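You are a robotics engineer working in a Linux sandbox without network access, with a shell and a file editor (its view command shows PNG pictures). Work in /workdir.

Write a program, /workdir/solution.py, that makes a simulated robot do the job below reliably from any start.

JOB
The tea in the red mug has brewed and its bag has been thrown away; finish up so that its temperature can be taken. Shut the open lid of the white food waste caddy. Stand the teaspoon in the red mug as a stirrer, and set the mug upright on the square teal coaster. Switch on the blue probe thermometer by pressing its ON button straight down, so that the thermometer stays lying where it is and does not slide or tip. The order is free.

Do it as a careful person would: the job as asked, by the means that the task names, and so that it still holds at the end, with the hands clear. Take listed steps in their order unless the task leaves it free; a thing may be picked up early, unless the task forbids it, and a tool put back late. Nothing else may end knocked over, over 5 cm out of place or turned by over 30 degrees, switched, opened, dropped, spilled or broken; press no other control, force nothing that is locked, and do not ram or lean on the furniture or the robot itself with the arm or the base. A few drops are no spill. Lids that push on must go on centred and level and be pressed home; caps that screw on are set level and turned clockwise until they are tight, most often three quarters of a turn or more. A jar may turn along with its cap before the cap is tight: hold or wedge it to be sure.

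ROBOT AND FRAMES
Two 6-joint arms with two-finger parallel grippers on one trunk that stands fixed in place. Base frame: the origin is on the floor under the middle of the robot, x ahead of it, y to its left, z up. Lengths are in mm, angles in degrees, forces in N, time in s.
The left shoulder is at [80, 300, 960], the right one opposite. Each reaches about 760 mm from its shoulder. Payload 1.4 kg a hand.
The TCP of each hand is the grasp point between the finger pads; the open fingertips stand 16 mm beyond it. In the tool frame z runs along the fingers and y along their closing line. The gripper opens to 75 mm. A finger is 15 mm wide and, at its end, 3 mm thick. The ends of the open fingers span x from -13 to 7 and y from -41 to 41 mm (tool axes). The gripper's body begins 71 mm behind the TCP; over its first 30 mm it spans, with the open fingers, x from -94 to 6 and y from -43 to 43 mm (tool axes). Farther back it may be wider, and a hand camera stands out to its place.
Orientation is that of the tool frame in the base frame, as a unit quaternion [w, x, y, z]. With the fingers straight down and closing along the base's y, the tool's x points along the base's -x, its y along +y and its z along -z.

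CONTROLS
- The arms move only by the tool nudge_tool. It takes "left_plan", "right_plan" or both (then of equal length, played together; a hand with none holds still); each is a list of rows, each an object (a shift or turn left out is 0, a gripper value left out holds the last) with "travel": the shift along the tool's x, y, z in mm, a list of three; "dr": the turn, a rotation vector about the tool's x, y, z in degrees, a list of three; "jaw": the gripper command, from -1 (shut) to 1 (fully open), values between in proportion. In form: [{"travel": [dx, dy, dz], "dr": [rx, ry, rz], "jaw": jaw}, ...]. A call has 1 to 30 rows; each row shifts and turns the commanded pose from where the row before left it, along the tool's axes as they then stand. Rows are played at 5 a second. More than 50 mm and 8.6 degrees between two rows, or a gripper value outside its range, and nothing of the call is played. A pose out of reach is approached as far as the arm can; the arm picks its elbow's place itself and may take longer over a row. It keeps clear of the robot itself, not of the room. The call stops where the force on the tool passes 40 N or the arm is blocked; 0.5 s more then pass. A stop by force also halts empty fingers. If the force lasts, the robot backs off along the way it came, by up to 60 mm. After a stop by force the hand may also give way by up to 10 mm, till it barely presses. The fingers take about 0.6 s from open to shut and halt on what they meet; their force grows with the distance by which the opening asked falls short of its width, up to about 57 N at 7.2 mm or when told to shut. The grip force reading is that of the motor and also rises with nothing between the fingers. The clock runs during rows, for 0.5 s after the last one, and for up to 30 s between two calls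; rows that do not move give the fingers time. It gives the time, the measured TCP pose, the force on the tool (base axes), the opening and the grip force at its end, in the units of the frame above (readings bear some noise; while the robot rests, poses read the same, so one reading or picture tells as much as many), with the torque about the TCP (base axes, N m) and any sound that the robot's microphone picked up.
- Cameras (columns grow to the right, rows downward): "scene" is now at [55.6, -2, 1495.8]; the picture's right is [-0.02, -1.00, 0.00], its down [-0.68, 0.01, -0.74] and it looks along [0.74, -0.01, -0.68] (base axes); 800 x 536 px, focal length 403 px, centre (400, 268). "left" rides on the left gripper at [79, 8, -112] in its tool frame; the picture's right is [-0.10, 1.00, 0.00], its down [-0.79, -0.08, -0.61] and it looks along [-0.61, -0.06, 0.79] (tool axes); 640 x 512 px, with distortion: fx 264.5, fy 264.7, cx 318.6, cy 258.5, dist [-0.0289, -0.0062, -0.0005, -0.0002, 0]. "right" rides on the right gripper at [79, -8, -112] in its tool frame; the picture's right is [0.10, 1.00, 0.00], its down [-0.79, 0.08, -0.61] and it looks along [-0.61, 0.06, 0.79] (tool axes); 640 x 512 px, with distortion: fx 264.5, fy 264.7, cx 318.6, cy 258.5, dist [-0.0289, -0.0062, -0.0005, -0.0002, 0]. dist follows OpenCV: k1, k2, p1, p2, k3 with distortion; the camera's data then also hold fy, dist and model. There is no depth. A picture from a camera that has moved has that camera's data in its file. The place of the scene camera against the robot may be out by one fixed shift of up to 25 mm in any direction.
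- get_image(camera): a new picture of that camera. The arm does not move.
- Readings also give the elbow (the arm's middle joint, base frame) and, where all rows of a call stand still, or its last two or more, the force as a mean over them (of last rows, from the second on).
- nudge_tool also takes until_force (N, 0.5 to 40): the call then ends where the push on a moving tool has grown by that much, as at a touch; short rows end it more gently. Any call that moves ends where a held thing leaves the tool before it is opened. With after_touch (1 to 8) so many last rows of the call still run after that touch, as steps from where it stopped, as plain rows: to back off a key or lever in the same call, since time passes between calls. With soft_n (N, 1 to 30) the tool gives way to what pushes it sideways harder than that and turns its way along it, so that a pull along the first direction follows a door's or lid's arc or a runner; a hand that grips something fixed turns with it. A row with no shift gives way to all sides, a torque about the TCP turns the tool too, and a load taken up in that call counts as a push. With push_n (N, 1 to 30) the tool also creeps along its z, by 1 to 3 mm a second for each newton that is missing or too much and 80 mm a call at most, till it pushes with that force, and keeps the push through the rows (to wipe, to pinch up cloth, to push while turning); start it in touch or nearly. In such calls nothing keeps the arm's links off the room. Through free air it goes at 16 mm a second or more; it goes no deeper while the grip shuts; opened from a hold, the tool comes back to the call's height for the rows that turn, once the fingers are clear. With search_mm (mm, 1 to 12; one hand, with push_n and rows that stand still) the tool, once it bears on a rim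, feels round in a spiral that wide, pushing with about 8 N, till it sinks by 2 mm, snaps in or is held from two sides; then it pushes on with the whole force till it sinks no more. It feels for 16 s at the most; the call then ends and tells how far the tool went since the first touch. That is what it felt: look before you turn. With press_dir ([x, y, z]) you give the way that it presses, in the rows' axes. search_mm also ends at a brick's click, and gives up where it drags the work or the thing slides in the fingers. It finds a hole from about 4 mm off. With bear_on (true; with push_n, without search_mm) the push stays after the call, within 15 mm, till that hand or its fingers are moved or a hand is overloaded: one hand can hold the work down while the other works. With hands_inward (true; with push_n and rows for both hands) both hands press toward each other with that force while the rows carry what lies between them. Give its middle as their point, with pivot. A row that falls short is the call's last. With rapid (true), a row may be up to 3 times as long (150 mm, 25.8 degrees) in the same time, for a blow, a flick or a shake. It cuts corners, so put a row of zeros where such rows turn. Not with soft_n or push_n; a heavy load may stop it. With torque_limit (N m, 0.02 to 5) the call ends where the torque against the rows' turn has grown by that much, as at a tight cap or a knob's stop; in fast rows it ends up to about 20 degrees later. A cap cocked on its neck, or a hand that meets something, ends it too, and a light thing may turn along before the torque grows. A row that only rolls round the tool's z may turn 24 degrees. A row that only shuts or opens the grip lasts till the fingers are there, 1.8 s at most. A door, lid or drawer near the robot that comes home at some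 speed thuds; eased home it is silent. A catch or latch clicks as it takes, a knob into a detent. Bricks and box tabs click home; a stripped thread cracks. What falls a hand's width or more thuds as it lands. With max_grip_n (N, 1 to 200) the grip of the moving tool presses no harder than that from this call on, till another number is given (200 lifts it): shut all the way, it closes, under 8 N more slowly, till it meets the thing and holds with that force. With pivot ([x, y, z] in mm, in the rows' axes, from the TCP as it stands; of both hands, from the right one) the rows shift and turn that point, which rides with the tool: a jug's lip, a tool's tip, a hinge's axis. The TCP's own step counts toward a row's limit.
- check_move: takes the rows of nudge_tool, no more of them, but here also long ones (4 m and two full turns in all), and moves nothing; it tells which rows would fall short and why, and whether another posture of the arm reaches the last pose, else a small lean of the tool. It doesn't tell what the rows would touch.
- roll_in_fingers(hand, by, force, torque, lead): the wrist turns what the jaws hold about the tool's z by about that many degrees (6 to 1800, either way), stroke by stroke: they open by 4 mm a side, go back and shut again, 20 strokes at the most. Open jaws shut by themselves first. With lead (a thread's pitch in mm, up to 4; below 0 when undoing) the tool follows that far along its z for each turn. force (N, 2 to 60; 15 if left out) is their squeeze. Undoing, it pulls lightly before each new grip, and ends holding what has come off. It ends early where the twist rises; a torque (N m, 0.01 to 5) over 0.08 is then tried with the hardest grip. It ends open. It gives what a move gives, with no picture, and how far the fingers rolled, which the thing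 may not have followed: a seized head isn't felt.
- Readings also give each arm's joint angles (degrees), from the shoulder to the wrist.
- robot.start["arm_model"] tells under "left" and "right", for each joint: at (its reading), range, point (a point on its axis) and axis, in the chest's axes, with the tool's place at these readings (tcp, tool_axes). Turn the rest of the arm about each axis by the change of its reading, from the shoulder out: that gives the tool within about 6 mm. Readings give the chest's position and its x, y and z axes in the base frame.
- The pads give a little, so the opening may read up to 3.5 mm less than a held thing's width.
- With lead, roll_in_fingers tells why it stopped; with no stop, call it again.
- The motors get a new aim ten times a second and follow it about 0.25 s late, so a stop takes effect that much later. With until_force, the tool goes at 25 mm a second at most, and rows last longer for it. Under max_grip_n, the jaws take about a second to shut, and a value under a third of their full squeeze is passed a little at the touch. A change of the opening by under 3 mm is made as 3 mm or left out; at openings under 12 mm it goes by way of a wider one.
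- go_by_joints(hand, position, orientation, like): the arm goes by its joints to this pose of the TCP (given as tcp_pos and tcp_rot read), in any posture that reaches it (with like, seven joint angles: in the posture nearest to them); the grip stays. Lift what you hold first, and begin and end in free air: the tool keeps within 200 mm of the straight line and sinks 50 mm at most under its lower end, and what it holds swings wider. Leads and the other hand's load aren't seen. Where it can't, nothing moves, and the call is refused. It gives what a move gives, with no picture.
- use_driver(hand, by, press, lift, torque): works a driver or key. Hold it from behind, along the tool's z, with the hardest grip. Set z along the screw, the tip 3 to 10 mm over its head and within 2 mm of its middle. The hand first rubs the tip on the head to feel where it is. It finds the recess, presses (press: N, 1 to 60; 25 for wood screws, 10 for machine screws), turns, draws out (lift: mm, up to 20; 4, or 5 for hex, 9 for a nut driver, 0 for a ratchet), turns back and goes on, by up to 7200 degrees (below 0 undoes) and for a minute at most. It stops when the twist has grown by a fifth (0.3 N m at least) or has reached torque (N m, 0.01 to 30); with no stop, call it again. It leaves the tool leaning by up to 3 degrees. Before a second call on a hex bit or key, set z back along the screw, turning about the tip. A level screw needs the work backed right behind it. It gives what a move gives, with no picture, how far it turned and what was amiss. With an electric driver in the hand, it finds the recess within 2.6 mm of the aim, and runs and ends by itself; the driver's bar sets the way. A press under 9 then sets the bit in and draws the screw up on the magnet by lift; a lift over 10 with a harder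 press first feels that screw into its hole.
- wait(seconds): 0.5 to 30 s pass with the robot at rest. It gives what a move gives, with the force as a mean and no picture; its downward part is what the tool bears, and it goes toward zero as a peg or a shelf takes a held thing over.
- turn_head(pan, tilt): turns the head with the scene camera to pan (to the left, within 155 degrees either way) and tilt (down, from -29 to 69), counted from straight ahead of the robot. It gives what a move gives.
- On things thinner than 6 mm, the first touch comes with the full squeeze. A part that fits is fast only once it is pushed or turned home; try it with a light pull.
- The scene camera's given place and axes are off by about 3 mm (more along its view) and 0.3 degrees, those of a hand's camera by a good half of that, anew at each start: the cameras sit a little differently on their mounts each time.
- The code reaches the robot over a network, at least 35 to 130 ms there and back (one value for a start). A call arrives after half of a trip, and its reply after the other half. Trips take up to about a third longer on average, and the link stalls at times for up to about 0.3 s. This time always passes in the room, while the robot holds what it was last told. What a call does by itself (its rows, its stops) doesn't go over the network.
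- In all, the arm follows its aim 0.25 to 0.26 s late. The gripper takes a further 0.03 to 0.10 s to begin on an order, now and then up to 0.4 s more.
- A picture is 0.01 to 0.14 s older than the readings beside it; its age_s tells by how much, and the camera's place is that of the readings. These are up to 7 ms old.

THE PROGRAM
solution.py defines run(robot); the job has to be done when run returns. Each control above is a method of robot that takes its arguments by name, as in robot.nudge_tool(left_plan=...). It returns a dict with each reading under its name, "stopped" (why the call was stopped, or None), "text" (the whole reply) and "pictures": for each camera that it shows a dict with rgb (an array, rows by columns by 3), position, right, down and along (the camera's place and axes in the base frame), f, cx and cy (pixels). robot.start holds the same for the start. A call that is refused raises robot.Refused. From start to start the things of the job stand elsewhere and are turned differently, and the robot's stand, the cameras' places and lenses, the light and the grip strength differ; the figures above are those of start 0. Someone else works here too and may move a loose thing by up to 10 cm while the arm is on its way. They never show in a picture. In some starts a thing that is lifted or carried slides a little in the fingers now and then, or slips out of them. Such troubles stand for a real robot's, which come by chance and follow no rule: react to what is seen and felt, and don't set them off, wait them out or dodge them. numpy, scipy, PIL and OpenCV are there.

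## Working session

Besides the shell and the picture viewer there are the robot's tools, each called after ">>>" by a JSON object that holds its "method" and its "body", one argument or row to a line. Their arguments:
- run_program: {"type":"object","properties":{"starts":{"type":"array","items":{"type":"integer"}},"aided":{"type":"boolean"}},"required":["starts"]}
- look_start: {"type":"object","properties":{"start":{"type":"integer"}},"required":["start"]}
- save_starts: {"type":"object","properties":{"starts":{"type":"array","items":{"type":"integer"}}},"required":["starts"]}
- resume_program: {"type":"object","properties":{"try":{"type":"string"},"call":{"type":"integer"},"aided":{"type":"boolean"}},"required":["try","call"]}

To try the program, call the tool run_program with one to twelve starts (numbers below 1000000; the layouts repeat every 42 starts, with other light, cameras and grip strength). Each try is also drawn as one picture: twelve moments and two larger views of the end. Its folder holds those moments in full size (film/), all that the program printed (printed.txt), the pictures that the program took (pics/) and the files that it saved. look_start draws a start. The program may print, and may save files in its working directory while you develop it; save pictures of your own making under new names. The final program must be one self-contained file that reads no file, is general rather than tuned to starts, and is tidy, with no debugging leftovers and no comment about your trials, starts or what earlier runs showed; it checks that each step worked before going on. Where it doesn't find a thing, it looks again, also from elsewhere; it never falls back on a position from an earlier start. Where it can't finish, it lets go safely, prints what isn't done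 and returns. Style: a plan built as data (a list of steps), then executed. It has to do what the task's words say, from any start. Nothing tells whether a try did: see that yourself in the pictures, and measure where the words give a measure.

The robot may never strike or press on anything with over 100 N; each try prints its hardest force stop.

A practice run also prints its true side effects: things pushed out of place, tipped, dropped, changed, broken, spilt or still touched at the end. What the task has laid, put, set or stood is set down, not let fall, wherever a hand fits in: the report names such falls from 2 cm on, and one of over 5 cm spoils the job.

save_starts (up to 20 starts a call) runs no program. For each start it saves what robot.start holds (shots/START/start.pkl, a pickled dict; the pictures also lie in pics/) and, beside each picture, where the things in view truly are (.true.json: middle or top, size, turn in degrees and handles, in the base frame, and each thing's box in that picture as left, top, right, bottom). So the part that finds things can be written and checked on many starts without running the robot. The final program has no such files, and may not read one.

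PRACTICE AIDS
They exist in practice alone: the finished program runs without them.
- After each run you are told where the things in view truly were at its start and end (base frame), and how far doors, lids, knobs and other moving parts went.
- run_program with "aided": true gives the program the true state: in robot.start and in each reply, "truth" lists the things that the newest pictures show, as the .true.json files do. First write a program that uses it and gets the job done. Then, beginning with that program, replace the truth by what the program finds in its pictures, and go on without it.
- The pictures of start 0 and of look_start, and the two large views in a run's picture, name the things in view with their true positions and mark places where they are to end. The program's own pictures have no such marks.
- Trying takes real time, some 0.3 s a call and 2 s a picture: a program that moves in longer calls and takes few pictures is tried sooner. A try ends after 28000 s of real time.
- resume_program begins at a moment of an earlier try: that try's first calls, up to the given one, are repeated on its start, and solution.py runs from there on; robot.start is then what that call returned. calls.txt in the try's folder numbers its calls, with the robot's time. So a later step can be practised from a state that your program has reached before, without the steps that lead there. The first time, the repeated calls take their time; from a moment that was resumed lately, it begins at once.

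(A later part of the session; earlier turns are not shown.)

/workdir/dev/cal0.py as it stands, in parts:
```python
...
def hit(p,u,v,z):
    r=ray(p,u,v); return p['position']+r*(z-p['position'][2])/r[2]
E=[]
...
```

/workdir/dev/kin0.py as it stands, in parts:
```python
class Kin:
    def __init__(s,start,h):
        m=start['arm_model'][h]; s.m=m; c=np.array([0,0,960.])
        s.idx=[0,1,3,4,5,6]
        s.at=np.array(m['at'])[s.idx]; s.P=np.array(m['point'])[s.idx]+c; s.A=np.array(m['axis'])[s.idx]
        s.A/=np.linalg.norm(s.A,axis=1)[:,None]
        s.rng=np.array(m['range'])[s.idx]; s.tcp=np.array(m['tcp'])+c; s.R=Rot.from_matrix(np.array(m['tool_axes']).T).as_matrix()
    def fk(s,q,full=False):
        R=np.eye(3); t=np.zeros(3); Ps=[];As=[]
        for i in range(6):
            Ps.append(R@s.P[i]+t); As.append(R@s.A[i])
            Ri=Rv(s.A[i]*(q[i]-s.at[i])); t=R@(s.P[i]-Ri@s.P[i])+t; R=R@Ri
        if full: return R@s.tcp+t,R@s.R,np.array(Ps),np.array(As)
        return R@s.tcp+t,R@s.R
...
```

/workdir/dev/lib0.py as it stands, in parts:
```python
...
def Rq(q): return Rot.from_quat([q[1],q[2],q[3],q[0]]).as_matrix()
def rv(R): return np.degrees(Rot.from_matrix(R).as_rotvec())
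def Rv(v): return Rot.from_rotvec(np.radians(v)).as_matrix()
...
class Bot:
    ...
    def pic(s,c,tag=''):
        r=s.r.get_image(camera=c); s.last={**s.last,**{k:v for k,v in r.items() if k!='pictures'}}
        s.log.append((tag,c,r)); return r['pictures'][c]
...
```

```bash
cd /workdir; cat dev/lib0.py dev/kin0.py > dev/base0.py; cat > dev/err1.py <<'E'
import sys; sys.path.insert(0,'dev')
from base0 import *
from scipy.optimize import least_squares
from scipy.ndimage import map_coordinates
def proj(p,P,Rc,c):
    X=(P-c)@Rc; x=X[:,0]/X[:,2]; y=X[:,1]/X[:,2]; k1,k2,p1,p2,k3=p['dist']; r=x*x+y*y; g=1+k1*r+k2*r*r
    return np.stack([p['cx']+p['f']*(x*g+2*p1*x*y+p2*(r+2*x*x)),p['cy']+p['fy']*(y*g+p1*(r+2*y*y)+2*p2*x*y)],1)
allrows={}
for run in sys.argv[1:]:
    log=pickle.load(open(f'runs/{run}/log.pkl','rb')); st=log[-1]
    T={t['name']:t for t in st['truth']}; c0=np.array(T['coaster']['centre'])+[0,0,3]; Ry=Rv([0,0,T['coaster']['yaw']])
    C=np.array([[1,1,0],[-1,1,0],[-1,-1,0],[1,-1,0]])*47.5@Ry.T+c0
    rows=[]
    for tag,cam,r,rd in log[:-1]:
        p=r['pictures'][cam]; Rc=Rot.from_matrix(np.stack([p['right'],p['down'],p['along']],1)).as_matrix(); c=p['position']
        im=p['rgb'].astype('f4'); teal=cv2.GaussianBlur((im[...,1]+im[...,2])/2-im[...,0],(0,0),.8)
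        m=cv2.morphologyEx((teal>35).astype('u1'),cv2.MORPH_CLOSE,np.ones((7,7)))
        cs,_=cv2.findContours(m,0,1); u0=proj(p,c0[None],Rc,c)[0]
        k=min([k for k in cs if cv2.contourArea(k)>1000],key=lambda k:np.linalg.norm(k.mean((0,1))-u0))
        q=cv2.approxPolyDP(cv2.convexHull(k),6,True)[:,0]+.5
        if len(q)!=4 or q[:,1].min()<3: continue
        U=proj(p,C,Rc,c); q=q[[np.argmin(np.linalg.norm(q-q.mean(0)-(u-U.mean(0)),axis=1)) for u in U]]
        cam_=lambda x:(Rv(x[3:])@Rc,c+x[:3])
        x=least_squares(lambda x:(proj(p,C,*cam_(x))-q).ravel(),np.zeros(6)).x
        t=np.linspace(.08,.92,25)[:,None]; P=np.vstack([C[i]*(1-t)+C[(i+1)%4]*t for i in range(4)]); N=np.vstack([np.repeat((((C[i]+C[(i+1)%4])/2-c0)/47.5)[None],25,0) for i in range(4)]); Tn=np.cross(N,[0,0,1])
        for it in range(2):
            u=proj(p,P,*cam_(x)); tt=proj(p,P+Tn,*cam_(x))-u; n=np.stack([-tt[:,1],tt[:,0]],1); n/=np.linalg.norm(n,axis=1)[:,None]
            n*=np.sign(((proj(p,P+N,*cam_(x))-u)*n).sum(1))[:,None]
            s=np.arange(-4,4.01,.25); S=u[:,None]+n[:,None]*s[None,:,None]-.5
            v=map_coordinates(teal,[S[...,1],S[...,0]],order=1); g=np.maximum(-np.gradient(v,axis=1),0)**3
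            e=u+n*((g*s).sum(1)/g.sum(1))[:,None]
            o=least_squares(lambda x:((proj(p,P,*cam_(x))-e)*n).sum(1),x,loss='soft_l1',f_scale=.3); x=o.x
        tp=np.array(rd['right_tcp_pos']); R=Rq(rd['right_tcp_rot']); dR=Rv(x[3:])
        tt=c+x[:3]+dR@(tp-c)
        J=np.array(rd['right_joint angles'])[[0,1,3,4,5,6]]
        rows.append((J,tt-tp,x[3:],R,tp,np.std(o.fun)))
        print(J.round(),'tcp err',tt-tp,'rot base',x[3:],'rot tool',R.T@x[3:],'%.2f'%np.std(o.fun))
    allrows[run]=(rows,st)
    k=Kin(st,'right')
    def res(o):
        return np.concatenate([np.r_[k.fk(J+o[:6])[0]-k.fk(J)[0]+o[6:9]-dp,(rv(k.fk(J+o[:6])[1]@k.fk(J)[1].T)-w)*2] for J,dp,w,R,tp,_ in rows]+[o[6:]*.1])
    o=least_squares(res,np.zeros(9)); print('offs',o.x,'resid',o.fun[:-3].reshape(-1,6).std(0)/[1,1,1,2,2,2])
pickle.dump(allrows,open('/tmp/err1.pkl','wb'))
E
python3 dev/err1.py 004_start0 004_start3 004_start4
```

```text
[15. 17. 80. 57. 82. -9.] tcp err [-0.8 -0.7  2.1] rot base [ 2.4  2.2 -6.1] rot tool [-0.1  0.6  6.9] 0.38
[ 20.  15.  78.  58. 109.  26.] tcp err [ 2.2 -1.8  1.3] rot base [ 3.2 -0.1 -5.4] rot tool [0.4 0.9 6.2] 0.08
[ 13.  18.  70.  66.  79. -10.] tcp err [-1.9  1.6  3.2] rot base [ 2.4  2.4 -5.8] rot tool [-0.1  0.6  6.6] 0.08
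[  2.   7. 112.   8.  76.  22.] tcp err [ 2.3 -1.2  1.4] rot base [ 5.   2.6 -3.8] rot tool [0.3 0.8 6.8] 0.11
[ 11.  11. 104.  20.  72.  -3.] tcp err [-0.1  0.6  1.5] rot base [ 3.9  3.4 -4.4] rot tool [-0.   0.5  6.7] 0.10
[  8.   4. 114.  26.  70. -79.] tcp err [-6.  -0.6 -2.9] rot base [ 3.   3.4 -5.1] rot tool [-0.6  0.3  6.8] 0.12
[ -2.  -7. 107.  38.  72. -66.] tcp err [-4.9  2.5 -3.1] rot base [ 4.3  2.4 -4.6] rot tool [-0.5  0.1  6.7] 0.17
[ 7. 34. 70. 48. 97. -3.] tcp err [ 1.9 -2.  -0.9] rot base [ 3.4  0.7 -5.8] rot tool [-0.3  1.1  6.7] 0.28
[ 17.  41.  57.  61. 102. -23.] tcp err [ 0.1 -1.3 -1.5] rot base [ 2.8  0.7 -5.9] rot tool [-0.9  0.9  6.4] 0.37
[ 6.  8. 95. 32. 76. 28.] tcp err [ 1.9 -0.9  3.3] rot base [ 4.1  3.  -4.4] rot tool [0.5 0.8 6.6] 0.10
[ -9.   2. 118.  10.  52.  29.] tcp err [ 2.4 -1.9  3.6] rot base [ 4.9  3.8 -3.6] rot tool [-0.   0.1  7.2] 0.54
[  5.   9.  85.  62.  75. -62.] tcp err [-5.7 -1.2 -0.2] rot base [ 2.7  2.5 -6. ] rot tool [-0.5  0.   7.1] 0.09
[ -2.  -0. 101.  41.  68. -38.] tcp err [-3.1  2.2  0.1] rot base [ 3.9  2.8 -5. ] rot tool [-0.1  0.4  6.9] 0.17
[ 13.  31.  62.  61. 100.  27.] tcp err [ 4.  -2.6  1.5] rot base [ 2.8  0.7 -5.9] rot tool [0.6 1.1 6.5] 0.10
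[ 5. 22. 79. 48. 79. 20.] tcp err [ 2.4 -1.2  3.1] rot base [ 3.2  2.3 -5.5] rot tool [0.1 0.7 6.7] 0.10
[ 0. 36. 52. 74. 86.  1.] tcp err [1.6 0.4 2.3] rot base [ 2.6  1.2 -6.2] rot tool [-0.5  0.7  6.7] 0.09
offs [-1.2 -0.4  0.3  0.9 -0.8  5.7  4.6  3.4  1.3] resid [1.4 1.4 0.8 0.2 0.1 0.1]
[  4.  54.  19.  84.  78. -20.] tcp err [-0.9 -0.9  9.7] rot base [ 0.1 -1.1 -2.9] rot tool [ 1.7 -1.2  2.3] 0.12
[  7.  41.  40.  67. 103.  14.] tcp err [-4.6  2.1  2.6] rot base [ 0.3 -0.8 -2.7] rot tool [ 1.1 -0.5  2.5] 0.08
[-7. 31. 78. 18. 70. 17.] tcp err [-3.9  1.6  1.5] rot base [ 1.2  0.6 -2.4] rot tool [ 1.2 -0.4  2.5] 0.13
[ -3.  26.  84.  37.  63. -89.] tcp err [-3.  -0.9  2.4] rot base [ 0.4  0.6 -2.5] rot tool [0.5 1.  2.4] 0.09
[-10.  21.  75.  45.  67. -73.] tcp err [-4.4 -2.4  1.7] rot base [ 1.1  0.4 -2.4] rot tool [0.6 0.6 2.6] 0.08
[-5. 36. 54. 47. 68. 20.] tcp err [-3.9  0.4  2.7] rot base [ 0.7  0.6 -2.7] rot tool [ 1.2 -0.8  2.5] 0.09
[-15.  31.  81.  23.  47.  22.] tcp err [-4.2  1.7  0.6] rot base [ 0.7  1.3 -2.4] rot tool [ 1.2 -0.7  2.4] 0.47
[ -5.  44.  34.  82.  71. -72.] tcp err [-4.1 -4.4  2.4] rot base [ 0.2  0.4 -2.8] rot tool [0.7 0.7 2.6] 0.06
[-11.  28.  65.  52.  62. -45.] tcp err [-5.1 -1.3  2.3] rot base [ 0.5  0.8 -2.4] rot tool [0.9 0.6 2.3] 0.08
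[-16.  42.  72.  18.  51.  37.] tcp err [-3.4  2.8  1.3] rot base [ 1.   1.1 -2.1] rot tool [ 0.8 -0.8  2.4] 0.08
[ 0. 30. 65. 47. 79.  0.] tcp err [-4.7 -0.1  2.1] rot base [ 0.8  0.4 -2.9] rot tool [ 1.1 -0.2  2.8] 0.09
[ -2.  20.  79.  34.  98. -15.] tcp err [-5.7  2.   2.7] rot base [ 1.2 -0.6 -2.3] rot tool [ 0.9 -0.   2.6] 0.08
[-14.  17. 100.   9.  54. -37.] tcp err [-3.8  0.2  1.3] rot base [ 1.4  0.9 -2. ] rot tool [0.9 0.3 2.4] 0.13
[  2.  30.  84.   9.  86. -25.] tcp err [-4.4 -0.8  2.1] rot base [ 1.5  0.1 -2.3] rot tool [1.  0.4 2.5] 0.10
[-10.  59.  26.  65.  60.  19.] tcp err [-3.9  2.4  0.5] rot base [ 0.2  1.  -2.5] rot tool [ 1.2 -0.6  2.4] 0.52
[-9. 60. 18. 71. 62. 13.] tcp err [-3.  -1.2  1.8] rot base [ 0.4  0.9 -2.7] rot tool [ 1.1 -0.6  2.6] 0.10
[-8. 30. 71. 34. 72. 45.] tcp err [-3.1  0.6  2.9] rot base [ 0.8  0.3 -2.7] rot tool [ 0.7 -1.2  2.5] 0.10
[ -0.  14. 103.   7.  98.  -5.] tcp err [-5.9  0.5  2.8] rot base [ 1.5 -0.4 -2.6] rot tool [1.4 0.1 2.7] 0.11
offs [ 0.2 -0.3  0.8 -0.7  1.3  2.6 -3.9  0.8  3.6] resid [1.3 1.4 1.8 0.2 0.3 0.2]
[  4.  44.  39.  73.  78. -19.] tcp err [-1.  -1.   1.7] rot base [ 3.7  3.1 -4.9] rot tool [-2.   0.8  6.6] 0.45
[  8.  36.  49.  64. 103.  15.] tcp err [ 3.8 -0.5 -0.8] rot base [ 4.1  1.1 -4.5] rot tool [-0.8  2.1  5.8] 0.17
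[  1.  32.  73.  32.  65. -11.] tcp err [-1.1  1.   2.2] rot base [ 5.   4.4 -2.8] rot tool [-2.   1.3  6.8] 0.17
[-10.  17.  81.  43.  67. -73.] tcp err [-2.5  2.  -3.9] rot base [ 5.9  3.  -3. ] rot tool [-1.9 -1.6  6.8] 0.12
[-5. 31. 61. 44. 69. 21.] tcp err [ 2.6 -3.5  4.9] rot base [ 5.4  3.4 -3.1] rot tool [-0.9  1.9  6.8] 0.16
[ -4.  38.  44.  77.  71. -71.] tcp err [-3.8 -1.1 -0.2] rot base [ 4.2  3.2 -4.9] rot tool [-2.  -1.4  6.8] 0.11
[-11.  25.  70.  50.  62. -45.] tcp err [-1.5  2.8  0.1] rot base [ 5.4  3.3 -3.4] rot tool [-2.3 -0.5  6.8] 0.11
[-15.  37.  79.  16.  52.  37.] tcp err [ 4.  -3.7  6.2] rot base [ 6.2  4.  -1.8] rot tool [-0.8  2.2  7.2] 0.12
[-0. 34. 64. 39. 82. 44.] tcp err [ 4.7 -3.9  2.8] rot base [ 5.1  2.7 -3.5] rot tool [0.4 2.2 6.3] 0.16
[ 1. 26. 69. 46. 82.  2.] tcp err [ 1.2 -0.5  1.6] rot base [ 5.1  2.7 -3.6] rot tool [-1.7  1.7  6.3] 0.13
[ 10.  30.  56.  56. 102.  60.] tcp err [ 4.8 -4.1  0.9] rot base [ 4.3  1.1 -3.9] rot tool [0.8 1.8 5.6] 0.18
[ -1.  18.  83.  33.  99. -14.] tcp err [ 3.4  2.  -3.5] rot base [ 5.8  0.6 -2.7] rot tool [-2.5  1.1  5.8] 0.13
[-14.  14. 104.   8.  54. -37.] tcp err [1.  4.3 0.3] rot base [ 6.3  3.7 -1.4] rot tool [-2.3 -0.3  7. ] 0.19
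[  2.  27.  89.   7.  87. -25.] tcp err [ 2.1  0.7 -3.8] rot base [ 6.   2.3 -1.6] rot tool [-2.5  0.8  6.1] 0.13
offs [-0.8 -0.6  0.   2.3 -2.3  5.5 11.1 -3.1 -1.5] resid [0.8 1.7 0.7 0.3 0.2 0.2]
```

```bash
cd /workdir; cat > dev/err2.py <<'E'
import sys; sys.path.insert(0,'dev')
from base0 import *
from scipy.optimize import least_squares
A=pickle.load(open('/tmp/err1.pkl','rb'))
for run,(rows,st) in A.items():
    rows=[r for r in rows if r[5]<.2]; k=Kin(st,'right')
    for name,wb,wt in [('base',.1,10),('tool',10,.1),('both',.2,.2),('none',10,10)]:
        def res(o):
            return np.concatenate([np.r_[k.fk(J+o[:6])[0]-k.fk(J)[0]+o[6:9]+R@o[9:12]-dp,(rv(k.fk(J+o[:6])[1]@k.fk(J)[1].T)-w)*2] for J,dp,w,R,tp,_ in rows]+[o[6:9]*wb,o[9:]*wt])
        o=least_squares(res,np.zeros(12)); print(run,name,'offs',o.x,'resid',o.fun[:-6].reshape(-1,6).std(0)/[1,1,1,2,2,2])
    print('start tcp shift by offsets', k.fk(k.at+o.x[:6])[0]-k.fk(k.at)[0])
E
python3 dev/err2.py
```

```text
004_start0 base offs [-1.4 -0.7  1.   0.7 -0.9  5.5  5.6  5.   2.4 -0.1  0.   0. ] resid [1.3 1.2 0.7 0.2 0.2 0.1]
004_start0 tool offs [-0.8  0.1 -0.4  1.1 -0.5  5.9  0.  -0.   0.  -3.2  0.6  1.1] resid [0.6 0.8 0.9 0.1 0.1 0.1]
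004_start0 both offs [-0.6 -0.5  0.3  1.1 -0.4  6.   3.4 -0.8 -0.1 -2.9  0.4  1. ] resid [0.5 0.7 0.6 0.1 0.1 0.1]
004_start0 none offs [-0.7  0.4 -0.9  1.1 -0.5  6.1  0.   0.   0.  -0.2  0.   0. ] resid [1.5 1.7 1.  0.2 0.1 0.1]
start tcp shift by offsets [0.3 3.1 2. ]
004_start3 base offs [ 0.1 -0.6  1.  -0.6  1.2  2.5 -2.5  1.3  2.7  0.1 -0.1 -0. ] resid [1.3 1.4 1.8 0.1 0.4 0.2]
004_start3 tool offs [ 0.4 -0.8  0.9 -0.5  1.4  2.9  0.   0.  -0.   1.6 -1.6 -2.9] resid [0.8 1.1 1.6 0.2 0.4 0.1]
004_start3 both offs [-0.  -0.8  0.8 -0.3  1.1  2.6  0.7  3.5 -0.4  1.8 -1.6 -3. ] resid [0.7 1.1 1.6 0.1 0.4 0.1]
004_start3 none offs [ 0.2 -1.2  1.3 -0.3  1.3  2.6 -0.   0.   0.   0.1 -0.1 -0.1] resid [1.3 1.5 1.8 0.2 0.4 0.2]
start tcp shift by offsets [-4.5 -0.9  0.2]
004_start4 base offs [-0.9 -0.7  0.1  2.3 -2.4  5.5 11.4 -2.9 -1.3 -0.1  0.   0. ] resid [0.8 1.7 0.7 0.3 0.2 0.2]
004_start4 tool offs [-1.3  1.4 -2.4  2.6 -2.5  5.2  0.  -0.   0.  -3.   1.1  1.7] resid [1.1 1.5 1.1 0.3 0.2 0.2]
004_start4 both offs [-0.4 -0.1 -0.2  2.  -2.1  5.8  7.4 -6.9 -0.1 -2.6  1.   0.4] resid [0.6 1.2 0.4 0.3 0.1 0.2]
004_start4 none offs [-1.1  1.8 -3.1  2.7 -2.5  5.5  0.1 -0.   0.  -0.2  0.1  0. ] resid [1.3 2.4 1.3 0.3 0.2 0.2]
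start tcp shift by offsets [4.9 6.4 5.5]
```

```bash
cd /workdir; mkdir -p src; cat > src/10_geom.py <<'E'
import cv2
import numpy as np
from scipy.ndimage import map_coordinates
from scipy.optimize import least_squares
from scipy.spatial.transform import Rotation

UP = np.array([0.0, 0.0, 1.0])


class Trouble(Exception):
    """A step did not go as planned."""


# ---------------------------------------------------------------- geometry

def turn(axis, degrees):
    """Rotation matrices about the x (0), y (1) or z (2) axis."""
    a = np.radians(np.asarray(degrees, float))
    i, j = (axis + 1) % 3, (axis + 2) % 3
    m = np.zeros(a.shape + (3, 3))
    m[..., axis, axis] = 1
    m[..., i, i] = m[..., j, j] = np.cos(a)
    m[..., j, i] = np.sin(a)
    m[..., i, j] = -np.sin(a)
    return m


def from_vector(degrees):
    return Rotation.from_rotvec(np.radians(degrees)).as_matrix()


def to_vector(rot):
    return np.degrees(Rotation.from_matrix(rot).as_rotvec())


def inverse(rot):
    return np.swapaxes(rot, -1, -2)


def apply(rot, vector):
    return np.einsum("...ij,...j->...i", rot, np.asarray(vector, float))


def norm(vector):
    return np.linalg.norm(vector, axis=-1)


def unit(vector):
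    return vector / np.maximum(norm(vector), 1e-9)[..., None]


def wrap(degrees):
    return (degrees + 180) % 360 - 180


def bearing(vector):
    return np.degrees(np.arctan2(vector[..., 1], vector[..., 0]))


def along(degrees):
    """The level unit vector with this bearing."""
    return turn(2, degrees)[..., 0]


def aimed(heading, pitch, roll=0.0):
    """Tool axes with the fingers swung from straight down toward a heading."""
    return turn(2, heading) @ turn(1, 180 - np.asarray(pitch, float)) @ turn(2, roll)


def grid(*axes):
    """All combinations of the given values, one flat array for each."""
    return [a.ravel() for a in np.meshgrid(*axes, indexing="ij")]


class Linkage:
    """One arm's kinematics. Its angles are heading, shoulder, elbow, wrist pitch, yaw and roll."""

    def __init__(self, model, chest):
        joints = [i for i, (low, high) in enumerate(model["range"]) if high > low]
        point = np.array(model["point"])[joints] + chest
        axis = np.array(model["axis"])[joints]
        tcp, rot = np.array(model["tcp"]) + chest, np.array(model["tool_axes"]).T
        wrist = point[5] + axis[5] * (axis[5] @ (point[4] - point[5]))
        self.base = np.array([point[0, 0], point[0, 1], point[1, 2]])
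        self.shoulder = norm(point[1] - self.base)
        self.links = norm(np.diff([point[1], point[2], point[3], wrist], axis=0))
        self.tool = rot.T @ (tcp - wrist)
        sense = np.sign([axis[0, 2], 1, 1, 1, axis[4] @ rot[:, 0], axis[5] @ rot[:, 2]])
        play = np.array(model["range"])[joints] - np.array(model["at"])[joints, None]
        self.limits = np.sort(self.angles(tcp, rot)[:, None] + sense[:, None] * play)
        self.limits[2, 0] = 12.0

    def pose(self, angles):
        """The TCP, the tool's axes and the places of shoulder, elbow and the two wrist joints."""
        lean = np.cumsum(angles[..., 1:4], axis=-1)
        out = along(angles[..., 0])
        places = [self.base + self.shoulder * out]
        for i, length in enumerate(self.links):
            a = np.radians(lean[..., i, None])
            places.append(places[-1] + length * (np.sin(a) * out + np.cos(a) * UP))
        rot = (turn(2, angles[..., 0]) @ turn(1, lean[..., 2])
               @ turn(0, angles[..., 4]) @ turn(2, angles[..., 5]))
        return places[-1] + apply(rot, self.tool), rot, places

    def angles(self, pos, rot):
        """The angles for a pose; out of reach, the elbow's is negative."""
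        wrist = pos - apply(rot, self.tool) - self.base
        heading = bearing(wrist)
        m = turn(2, -heading) @ rot
        lean = np.arctan2(m[..., 0, 2], m[..., 2, 2])
        lean = np.where(lean < -0.5, lean + 2 * np.pi, lean)
        upper, fore, short = self.links
        out = norm(wrist[..., :2]) - self.shoulder - short * np.sin(lean)
        up = wrist[..., 2] - short * np.cos(lean)
        cosine = (out ** 2 + up ** 2 - upper ** 2 - fore ** 2) / (2 * upper * fore)
        elbow = np.arccos(np.clip(cosine, -1, 1))
        shoulder = np.arctan2(out, up) - np.arctan2(fore * np.sin(elbow), upper + fore * np.cos(elbow))
        rest = [shoulder, elbow - np.maximum(cosine - 1, 0), lean - shoulder - elbow,
                -np.arcsin(np.clip(m[..., 1, 2], -1, 1)), np.arctan2(m[..., 1, 0], m[..., 1, 1])]
        return np.stack([heading] + [np.degrees(a) for a in rest], axis=-1)

    def slack(self, angles):
        """Degrees left to the nearest joint limit."""
        return np.minimum(angles - self.limits[:, 0], self.limits[:, 1] - angles).min(axis=-1)


class View:
    """A picture with its camera."""

    def __init__(self, picture):
        self.rgb = np.ascontiguousarray(picture["rgb"])
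        self.position = np.array(picture["position"], float)
        axes = np.stack([picture["right"], picture["down"], picture["along"]], axis=1)
        self.axes = Rotation.from_matrix(axes).as_matrix()
        self.focal = np.array([picture["f"], picture.get("fy", picture["f"])])
        self.centre = np.array([picture["cx"], picture["cy"]]) - 0.5
        self.radial = np.array(picture.get("dist", np.zeros(5)))[:2]
        self.clear = np.ones(self.rgb.shape[:2], np.uint8)

    def stretch(self, xy):
        r2 = np.minimum((xy ** 2).sum(-1, keepdims=True), 3.0)
        return 1 + self.radial[0] * r2 + self.radial[1] * r2 ** 2

    def project(self, points):
        local = (np.asarray(points) - self.position) @ self.axes
        xy = local[..., :2] / np.maximum(local[..., 2:], 1e-3)
        return self.centre + self.focal * xy * self.stretch(xy)

    def rays(self, pixels):
        xy = seen = (np.asarray(pixels, float) - self.centre) / self.focal
        for _ in range(6):
            xy = seen / self.stretch(xy)
        return np.concatenate([xy, np.ones_like(xy[..., :1])], axis=-1) @ self.axes.T

    def on_level(self, pixels, height):
        """Where the pixels' rays meet a level plane."""
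        rays = self.rays(pixels)
        drop = (height - self.position[2]) / np.minimum(rays[..., 2:], -1e-3)
        return self.position + rays * drop

    def shows(self, pixels):
        """Whether pixels lie in the picture and are not covered by the robot."""
        return sample(self.clear, pixels, order=0) > 0

    def hide(self, points, margin=0):
        """Marks the convex hull of points as covered."""
        ahead = points[(points - self.position) @ self.axes[:, 2] > 5]
        if len(ahead) > 2:
            hull = cv2.convexHull(np.clip(self.project(ahead), -4000, 4000).astype(np.int32))
            cv2.fillConvexPoly(self.clear, hull, 0)
            cv2.polylines(self.clear, [hull], True, 0, 2 * margin + 1)


def sample(image, pixels, order=1):
    return map_coordinates(image, [pixels[..., 1], pixels[..., 0]], order=order, mode="constant")


def edge_planes(view):
    """Normals of the planes through the camera and the picture's straight edges, with weights."""
    grey = cv2.cvtColor(view.rgb, cv2.COLOR_RGB2GRAY)
    grey = (255 * (grey / 255.0) ** 0.6).astype(np.uint8)
    found = cv2.createLineSegmentDetector().detect(grey)[0]
    ends = np.zeros((0, 2, 2)) if found is None else found.reshape(-1, 2, 2)
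    length = norm(ends[:, 0] - ends[:, 1])
    keep = (length > 18) & view.shows(ends).all(axis=1) & view.shows(ends.mean(axis=1))
    rays = view.rays(ends[keep])
    return unit(np.cross(rays[:, 0], rays[:, 1])), np.minimum(length[keep], 80) / 40


def off_square(normals):
    """Degrees by which each edge misses the nearest of the room's three directions."""
    return np.degrees(np.abs(normals).min(axis=-1))


def room_turn(view):
    """The small turn that makes the picture's edges plumb, level and square, and its support."""
    normals, weight = edge_planes(view)
    if len(normals) < 12:
        return np.zeros(3), 0.0
    span = np.arange(-9, 9.1, 1.5)
    trials = np.stack(grid(span, span, span), axis=1)
    misses = off_square(normals @ inverse(from_vector(trials)))
    best = trials[np.argmax(np.exp(-(misses / 1.2) ** 2) @ weight)]
    for scale in (0.8, 0.3):
        best = least_squares(lambda v: off_square(normals @ from_vector(v).T) * weight, best,
                             loss="arctan", f_scale=scale).x
    return best, weight[off_square(normals @ from_vector(best).T) < 0.6].sum()
E
cat > dev/t_man.py <<'E'
exec(open('src/10_geom.py').read())
import pickle
np.set_printoptions(precision=1,suppress=True,linewidth=160)
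A=pickle.load(open('/tmp/err1.pkl','rb'))
for run,(rows,st) in A.items():
    log=pickle.load(open(f'runs/{run}/log.pkl','rb'))
    for h in('left','right'):
        L=Linkage(st['arm_model'][h],np.array(st['chest position']))
    print(run,L.base,L.shoulder,L.links,L.tool,L.limits.T)
    for tag,cam,r,rd in log[:-1]:
        m=[x for x in rows if np.allclose(x[4],rd['right_tcp_pos'])]
        if not m or m[0][5]>.2: continue
        v=View(r['pictures'][cam])
        cv2.fillPoly(v.clear,[np.array([[95,350],[245,200],[255,335],[378,335],[385,215],[515,345],[440,512],[150,512]])],0)
        w,s=room_turn(v); a=L.angles(m[0][4],m[0][3])
        print(a.round(), w-m[0][2],round(s),end=' | ')
    print()
for s in range(0,32,3):
    w,n=room_turn(View(pickle.load(open(f'shots/{s}/start.pkl','rb'))['pictures']['scene'])); print(w,round(n),end=' ')
E
time python3 dev/t_man.py
```

```text
004_start0 [  59.9 -300.   959.9] 20.000249998437525 [264.  252.2  74. ] [ 43.9   0.  166.3] [[-148.   -88.    12.   -74.3  -88.  -118. ]
 [ 173.   118.   161.2  101.7   88.   118. ]]
[20. 15. 65. 72. 19. 26.] [-0.1 -0.1  0.5] 64 | [ 13.  18.  56.  80. -11. -10.] [ 0.1 -0.   0.2] 72 | [  2.   7.  98.  22. -14.  22.] [-0.1 -0.2  0.5] 64 | [ 11.  11.  90.  34. -18.  -3.] [-0.1  0.   0.5] 75 | [  8.   4. 101.  40. -20. -79.] [0.2 0.1 0.3] 73 | [ -2.  -7.  93.  52. -18. -66.] [0.1 0.1 0.5] 114 | [  6.   8.  81.  45. -14.  28.] [ 0.  -0.   0.1] 57 | [  5.   9.  71.  76. -15. -62.] [0.1 0.1 0.4] 89 | [ -2.  -0.  87.  55. -22. -38.] [ 0.2 -0.   0.6] 90 | [13. 31. 48. 75. 10. 27.] [ 0.3 -0.2  0.9] 65 | [  5.  22.  65.  62. -11.  20.] [-0.2  0.   0.4] 34 | [ 0. 36. 38. 87. -4.  1.] [-1.2 -1.4 -0.5] 37 | 
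004_start3 [  60.  -300.1  960.1] 20.000249998437518 [264.  252.3  74. ] [ 44.    0.  166.3] [[-148.   -88.    12.   -74.2  -88.  -118. ]
 [ 173.   118.   161.2  101.8   88.   118. ]]
[  4.  54.   4.  98. -12. -20.] [ 0.  -0.1 -0.2] 35 | [ 7. 41. 27. 81. 13. 14.] [ 0.1 -0.3  0.6] 78 | [ -7.  31.  64.  32. -20.  17.] [-0.2 -0.1  0.4] 81 | [ -3.  26.  70.  51. -27. -89.] [-0.  -0.1  0.4] 82 | [-11.  21.  61.  59. -23. -73.] [-0.4 -0.1  0.6] 99 | [ -5.  36.  40.  60. -22.  20.] [ 0.2 -0.3  0.6] 81 | [ -5.  44.  20.  96. -19. -72.] [-0.2  0.   0.7] 75 | [-11.  28.  51.  65. -28. -45.] [ 0.1 -0.2  0.7] 65 | [-16.  42.  59.  32. -39.  37.] [ 0.  -0.4  0.4] 112 | [  0.  30.  51.  61. -11.   0.] [-0.2 -0.7  1.3] 78 | [ -2.  20.  65.  48.   8. -15.] [ 0.1 -0.1  0.6] 93 | [-14.  17.  86.  23. -36. -37.] [ 0.  -0.3  0.9] 95 | [  1.  30.  70.  23.  -3. -25.] [-0.  -0.4  0.7] 69 | [ -9.  60.   4.  84. -28.  13.] [-0.1 -0.2  0.4] 87 | [ -8.  31.  58.  48. -18.  45.] [ 0.2 -0.2  0.5] 119 | [-0. 14. 89. 21.  8. -5.] [ 0.2 -0.3  0.6] 97 | 
004_start4 [  60.1 -300.   960.2] 19.999999999999993 [263.9 252.2  74. ] [ 44.    0.  166.3] [[-148.   -88.    12.   -74.2  -88.  -118. ]
 [ 173.   118.   161.2  101.8   88.   118. ]]
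[ 8. 36. 36. 78. 13. 15.] [ 0.4 -0.3  0.4] 60 | [  1.  32.  59.  45. -25. -11.] [-0.1 -0.3 -0.2] 70 | [-10.  17.  67.  56. -23. -73.] [-0.2 -0.1 -0.1] 65 | [ -5.  31.  48.  57. -21.  21.] [ 0.3 -0.4  0.1] 61 | [ -4.  38.  31.  91. -19. -71.] [-0.4 -0.  -0.2] 57 | [-11.  25.  56.  64. -28. -45.] [ 0.1 -0.1 -0.5] 58 | [-15.  37.  65.  30. -38.  37.] [-0.  -0.8 -0.7] 85 | [-0. 33. 50. 52. -8. 44.] [ 0.2 -0.4  0.1] 99 | [ 1. 26. 56. 59. -9.  1.] [ 0.1 -0.3 -0.2] 35 | [10. 30. 42. 70. 13. 61.] [ 0.5 -0.5  1.2] 80 | [ -1.  18.  70.  46.   9. -14.] [-1.  -1.4  1. ] 60 | [-14.  15.  90.  22. -36. -37.] [-0.1 -0.3 -0.3] 80 | [  2.  27.  75.  20.  -3. -25.] [-0.1 -0.5 -0.3] 61 | 
[ 0.  -0.   0.2] 249 [ 0.1  0.2 -0.2] 227 [ 0.  -0.3  0. ] 266 [-0.  -0.2 -0.2] 302 [ 0.  -0.3  0.2] 265 [-0.2  0.4 -0.1] 265 [ 0.1 -0.4  0.2] 242 [ 0.1  0.2 -0.2] 234 [0.1 0.2 0.1] 262 [-0.1 -0.2 -0.3] 210 [-0.3 -0.2  0.2] 238 
real	0m4.732s
user	0m4.804s
sys	0m0.559s
```

```bash
cd /workdir; cat > src/30_hand.py <<'E'


# ---------------------------------------------------------------- moving a hand

def box_corners(low, high):
    return np.stack(grid(*zip(low, high)), axis=1).astype(float)


def gripper_parts(opening):
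    """Convex pieces of the gripper, as corner points in the tool's axes."""
    half = opening / 2
    finger = np.array([[7, 0, 16], [-13, 0, 16], [7, 4, 16], [-13, 4, 16], [7, 0, -30], [7, 12, -30],
                       [-8, 0, -71], [-8, 28, -71], [-80, 0, -71], [-80, 28, -71]], float) + [0, half, 0]
    reach = max(48, half + 28)
    return [finger, finger * [1, -1, 1], box_corners([-94, -reach, -90], [-2, reach, -68]),
            box_corners([-80, -45, -200], [-8, 45, -90])]


class Hand:
    """One arm. Its poses are the read ones, turned by the wrist's measured zero errors."""

    def __init__(self, robot, side):
        self.robot, self.side = robot, side
        self.reply = robot.start
        self.linkage = Linkage(robot.start["arm_model"][side], np.array(robot.start["chest position"]))
        self.errors = np.zeros(6)

    def reading(self, name):
        return self.reply[f"{self.side}_{name}"]

    @property
    def opening(self):
        return self.reading("grip_width")

    def read_pose(self):
        w, x, y, z = self.reading("tcp_rot")
        return np.array(self.reading("tcp_pos")), Rotation.from_quat([x, y, z, w]).as_matrix()

    def skew(self, pos, rot, errors=None):
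        """The turn from the read axes to the true ones at a pose."""
        angles = self.linkage.angles(pos, rot)
        errors = self.errors if errors is None else errors
        return self.linkage.pose(angles + errors)[1] @ inverse(self.linkage.pose(angles)[1])

    def pose(self):
        pos, rot = self.read_pose()
        return pos, self.skew(pos, rot) @ rot

    def as_read(self, pos, rot):
        """The axes that must be read for the tool to lie truly like this."""
        return inverse(self.skew(pos, inverse(self.skew(pos, rot)) @ rot)) @ rot

    def angles(self, pos, rot):
        return self.linkage.angles(pos, self.as_read(pos, rot))

    def calibrate(self, sightings):
        """Fits the zero errors to (read position, read axes, turn seen) triples."""
        pos, rot, seen = (np.array(part) for part in zip(*sightings))
        joints, spread = [0, 3, 4, 5], np.array([0.7, 2.0, 2.0, 5.0])

        def errors(x):
            return np.bincount(joints, x, 6)

        def misses(x):
            return np.r_[(to_vector(self.skew(pos, rot, errors(x))) - seen).ravel(), 0.2 * x / spread]

        fit = least_squares(misses, np.zeros(4), loss="soft_l1", f_scale=0.3)
        self.errors = errors(fit.x)
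        return np.median(np.abs(fit.fun[:-4]))

    def look(self):
        """A picture from this hand's camera, with its pose corrected and the gripper masked."""
        view = View(self.robot.get_image(camera=self.side)["pictures"][self.side])
        pos, rot = self.read_pose()
        skew = self.skew(pos, rot)
        view.position = pos + skew @ (view.position - pos)
        view.axes = skew @ view.axes
        for part in gripper_parts(self.opening):
            view.hide(pos + part @ (skew @ rot).T, margin=4)
        return view

    def send(self, rows, **options):
        """Plays rows, and tells whether all of them ran."""
        for i in range(0, len(rows), 30):
            self.reply = self.robot.nudge_tool(**{f"{self.side}_plan": rows[i:i + 30]}, **options)
            if self.reply["stopped"]:
                return False
        return True

    def follow(self, poses, **options):
        """Goes through closely spaced poses, one row each."""
        pos, rot = self.read_pose()
        rows = []
        for target, axes in poses:
            axes = self.as_read(target, axes)
            shift, twist = target - pos, to_vector(rot.T @ axes)
            count = int(max(norm(shift) / 48, norm(twist) / 8.4)) + 1
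            for _ in range(count):
                rows.append({"travel": (rot.T @ shift / count).tolist(), "dr": (twist / count).tolist()})
                rot = rot @ from_vector(twist / count)
            pos = target
        return self.send(rows, **options)

    def go(self, pos, rot=None, step=25.0, **options):
        """Goes straight to a pose."""
        here = self.pose()
        return self.follow(straight(here, (pos, here[1] if rot is None else rot), step), **options)

    def settle(self, pos, rot, within=1.2, tries=4):
        """Takes out what the soft joints left between the tool and a pose."""
        for _ in range(tries):
            at, axes = self.pose()
            twist = to_vector(rot @ axes.T)
            if norm(pos - at) < within and norm(twist) < within:
                break
            self.follow([(at + 0.75 * (pos - at), from_vector(0.75 * twist) @ axes)])
        return norm(pos - self.pose()[0])

    def set_jaws(self, opening, rows=2, **options):
        self.send([{"jaw": opening / 37.5 - 1}] * rows, **options)
        return self.opening


def straight(start, end, step):
    """Poses along a straight move that starts and ends gently; step is its mean speed a row."""
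    shift, twist = end[0] - start[0], to_vector(end[1] @ start[1].T)
    count = int(max(norm(shift) / step, norm(twist) / min(5.5, 0.4 * step))) + 1
    part = np.arange(1, count + 1) / count
    part = 0.4 * part + 0.6 * part ** 2 * (3 - 2 * part)
    return [(start[0] + s * shift, from_vector(s * twist) @ start[1]) for s in part]
E
cat > dev/exp_common.py <<'E'

import pickle
np.set_printoptions(precision=1,suppress=True,linewidth=160)
def st(h,tag=''):
    p,R=h.pose(); snd=[(k,v) for k,v in h.reply.items() if 'sound' in k or 'hear' in k]
    print(tag,h.reply['t'],p,'F',h.reading('ft_force'),'T',h.reading('ft_torque'),'w',h.opening,h.reading('finger_force'),h.reply['stopped'] or '',snd or '')
def truth(robot,cam='scene'):
    return {t['name']:t for t in robot.get_image(camera=cam)['truth']}
def jgo(h,pos,rot):
    a0=h.linkage.angles(*h.pose()); a1=h.linkage.angles(pos,rot)
    n=int(max(np.abs(a1-a0).max()/5,norm(pos-h.pose()[0])/30))+1
    h.follow([h.linkage.pose(a0+(a1-a0)*(i+1)/n)[:2] for i in range(n)])
def calib(h):
    s=1 if h.side=='left' else -1; S=[]
    h.go(np.array([300,s*300,1030.]),aimed(0,15))
    for hd,pi,ro in [(-s*15,45,0),(-s*25,55,s*45),(-s*5,35,-s*45)]:
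        h.go(np.array([400,s*270,1080.]),aimed(hd,pi,ro)); v=h.look(); w,n=room_turn(v); S.append((*h.read_pose(),w))
    r=h.calibrate(S); print('calib',h.errors,r)
E
cat > build.sh <<'E'
#!/bin/bash
# build.sh files... -> solution.py
cat "$@" > /workdir/solution.py
E
chmod +x build.sh; cat > dev/e1.py <<'E'
def run(robot):
    h=Hand(robot,'right'); calib(h)
    T=truth(robot); T.update({t['name']:t for t in robot.start['truth']})
    b=np.array(T['probe thermometer button']['handles'][0])
    h.set_jaws(0); R=aimed(10,3); tip=np.array([-3,0,16.])
    P=lambda dz:b+UP*dz-R@tip
    jgo(h,P(60)-along(10)*30,aimed(10,15)); h.go(P(15),R); print(h.settle(P(15),R)); h.look()
    for i in range(22):
        h.send([{'travel':(R.T@[0,0,-1.5]).tolist()}]*1); st(h,i)
    print(h.reply['text']); print(truth(robot,'right').get('probe thermometer button'))
    h.go(P(25),R); h.go(P(25),R); st(h); print(truth(robot,'right').get('probe thermometer button'))
    truth(robot)
    h.go(P(60)-along(10)*30,aimed(10,15))
    mug=T['mug']; c=np.array(mug['centre'])-19.5*along(mug['yaw']); c[2]=992
    d=c-h.linkage.base; hd=bearing(d)-3.3; D=norm(d[:2]); print('D',D)
    pitch=70; R=aimed(hd,pitch); tipc=np.array([7,0,16.])
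    g=c+along(hd-90)*37-UP*17+along(hd)*12-R@tipc
    h.set_jaws(30); jgo(h,g+UP*45-along(hd)*60,R); h.look(); h.go(g+UP*32,R); h.settle(g+UP*32,R); h.look()
    h.go(g,R,step=6); print(h.settle(g,R)); st(h,'at grasp'); h.look()
    h.set_jaws(0,rows=4); st(h,'shut'); h.look(); print(truth(robot)['mug'])
    for i in range(6):
        h.send([{'travel':(R.T@[0,0,4]).tolist()}]*2); st(h,'lift'); print(truth(robot,'right').get('mug'))
    h.reply=robot.wait(seconds=10); print(truth(robot)['mug'])
    for i in range(7):
        h.send([{'travel':(R.T@[0,0,-4]).tolist()}]*2); st(h,'lower')
    h.set_jaws(30); h.go(g+UP*45,R,step=8); print(truth(robot)['mug'])
E
./build.sh src/10_geom.py src/30_hand.py dev/exp_common.py dev/e1.py
```

```text
(no output)
```

>>> {"method": "run_program", "body": {
  "starts": [6],
  "aided": true
}}

```text
start 6: the program ran to its end; ended at 81 s after 78 calls; force stops 0; side effects: none; picture: runs/005_start6/film.png
truly, at the start (base frame, mm): caddy lid middle [708.0, 200.0, 1155.0], turned to 75.0 degrees (shut 0.0, open 75.0); probe thermometer button middle [457.0, -107.0, 918.0], slid to -0.0 (shut 0.0, open 3.0); teaspoon middle [423.0, 69.0, 905.0], turned 121.0 degrees; mug middle [706.0, -37.0, 946.0], turned -15.0 degrees; coaster middle [540.0, -173.0, 903.0], turned 172.0 degrees; probe thermometer middle [450.0, -198.0, 908.0], turned -94.0 degrees; cleaning cloth middle [521.0, 515.0, 906.0], its own corners [[493.0, 642.0, 904.0], [458.0, 406.0, 904.0], [461.0, 405.0, 906.0], [495.0, 639.0, 906.0]], 56% lying open; food waste caddy middle [660.0, 200.0, 1008.0], turned -90.0 degrees; dishwasher door middle [430.0, 450.0, 520.0], turned to -0.0 degrees (shut 0.0, open 88.0); end cupboard door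 middle [409.0, -137.0, 511.0], turned to 0.0 degrees (shut 0.0, open 105.0)
truly, at the end (base frame, mm): caddy lid middle [708.0, 200.0, 1155.0], turned to 75.0 degrees (shut 0.0, open 75.0); probe thermometer button middle [456.0, -107.0, 918.0], slid to -0.0 (shut 0.0, open 3.0); teaspoon middle [423.0, 69.0, 905.0], turned 121.0 degrees; mug middle [723.0, -36.0, 946.0], turned -22.0 degrees; coaster middle [540.0, -173.0, 903.0], turned 172.0 degrees; probe thermometer middle [450.0, -199.0, 908.0], turned -94.0 degrees; food waste caddy middle [660.0, 200.0, 1008.0], turned -90.0 degrees; cleaning cloth middle [521.0, 515.0, 906.0], its own corners [[493.0, 642.0, 904.0], [458.0, 406.0, 904.0], [461.0, 405.0, 906.0], [495.0, 639.0, 906.0]], 56% lying open; tea towel middle [866.0, -316.0, 901.0], its own corners [[806.0, -138.0, 901.0], [782.0, -478.0, 901.0], [786.0, -480.0, 902.0], [811.0, -142.0, 903.0]], 55% lying open; dishwasher door middle [430.0, 450.0, 520.0], turned to -0.0 degrees (shut 0.0, open 88.0)
truly, parts that move: caddy lid turns from 0 (shut) to 75 (open) degrees: 75 at the start, 75 to 75 on the way, 75 at the end; probe thermometer button slides from 0 (shut) to 3 (open) mm: -0 at the start, -0 to 3 on the way, -0 at the end; dishwasher door turns from 0 (shut) to 88 (open) degrees: -0 at the start, -0 to -0 on the way, -0 at the end; end cupboard door turns from 0 (shut) to 105 (open) degrees: 0 at the start, 0 to 0 on the way, 0 at the end
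.0, 994.0], 'handles': [[754.0, -40.0, 954.0]]}
lift 53.8 [699.1 -65.5 990.6] F [-9.5, -2.5, -2.5] T [0.04, -0.02, -0.04] w 8.2 50.4  
{'name': 'mug', 'centre': [703.0, -33.0, 947.0], 'size': [117.0, 78.0, 92.0], 'yaw': -9.0, 'tilt': 1, 'foot_top_z': [900.0, 994.0], 'handles': [[754.0, -41.0, 954.0]]}
lift 55.0 [697.5 -67.  990.8] F [-8.2, -2.0, -2.5] T [0.08, -0.03, 0.04] w 7.9 50.9  
{'name': 'mug', 'centre': [701.0, -35.0, 947.0], 'size': [117.0, 78.0, 92.0], 'yaw': -9.0, 'tilt': 1, 'foot_top_z': [900.0, 993.0], 'handles': [[752.0, -44.0, 953.0]]}
lift 56.1 [695.5 -68.6 991.3] F [-9.1, -2.0, -4.1] T [0.1, 0.01, 0.02] w 7.9 50.8  
{'name': 'mug', 'centre': [700.0, -37.0, 947.0], 'size': [117.0, 78.0, 92.0], 'yaw': -11.0, 'tilt': 1, 'foot_top_z': [900.0, 993.0], 'handles': [[750.0, -46.0, 953.0]]}
lift 57.5 [693.6 -70.1 992.1] F [-14.0, -5.0, -4.8] T [0.06, -0.04, 0.0] w 7.3 51.5  
{'name': 'mug', 'centre': [699.0, -39.0, 947.0], 'size': [117.0, 78.0, 92.0], 'yaw': -12.0, 'tilt': 1, 'foot_top_z': [900.0, 994.0], 'handles': [[749.0, -49.0, 954.0]]}
lift 58.7 [692.6 -71.1 993. ] F [-4.5, -1.8, -4.8] T [0.06, -0.01, 0.06] w 7.3 51.7  
{'name': 'mug', 'centre': [698.0, -40.0, 947.0], 'size': [117.0, 78.0, 92.0], 'yaw': -13.0, 'tilt': 1, 'foot_top_z': [900.0, 994.0], 'handles': [[748.0, -51.0, 954.0]]}
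lift 60.0 [691.9 -71.9 993.6] F [-10.4, -2.7, -6.0] T [0.0, 0.02, 0.02] w 6.9 51.0  
{'name': 'mug', 'centre': [698.0, -40.0, 947.0], 'size': [117.0, 78.0, 92.0], 'yaw': -14.0, 'tilt': 1, 'foot_top_z': [900.0, 994.0], 'handles': [[748.0, -53.0, 954.0]]}
{'name': 'mug', 'centre': [699.0, -41.0, 947.0], 'size': [117.0, 78.0, 92.0], 'yaw': -15.0, 'tilt': 1, 'foot_top_z': [900.0, 994.0], 'handles': [[749.0, -54.0, 954.0]]}
lower 71.9 [696.  -71.3 994.1] F [9.9, 3.4, 1.7] T [-0.08, 0.31, 0.02] w 6.9 50.7  
lower 72.9 [695.6 -71.3 994.2] F [7.5, 4.1, 1.6] T [-0.08, 0.43, 0.06] w 6.9 51.2  
lower 74.0 [697.6 -70.6 993.5] F [-4.1, -0.6, 0.0] T [-0.04, 0.28, 0.08] w 6.6 51.1  
lower 75.0 [699.5 -69.5 994.2] F [7.7, 3.3, 3.5] T [-0.12, 0.42, 0.05] w 6.6 50.4  
lower 76.0 [700.6 -68.9 993.9] F [5.2, 1.1, 4.1] T [-0.12, 0.42, 0.06] w 6.6 51.3  
lower 77.0 [701.7 -67.8 994.1] F [5.6, 2.5, 3.8] T [-0.1, 0.42, 0.09] w 6.6 50.7  
lower 78.1 [703.4 -66.6 994.1] F [2.9, 1.0, 4.8] T [-0.1, 0.44, 0.11] w 6.6 51.4  
{'name': 'mug', 'centre': [723.0, -36.0, 946.0], 'size': [117.0, 78.0, 92.0], 'yaw': -22.0, 'tilt': 0, 'foot_top_z': [900.0, 992.0], 'handles': [[770.0, -56.0, 952.0]]}
```

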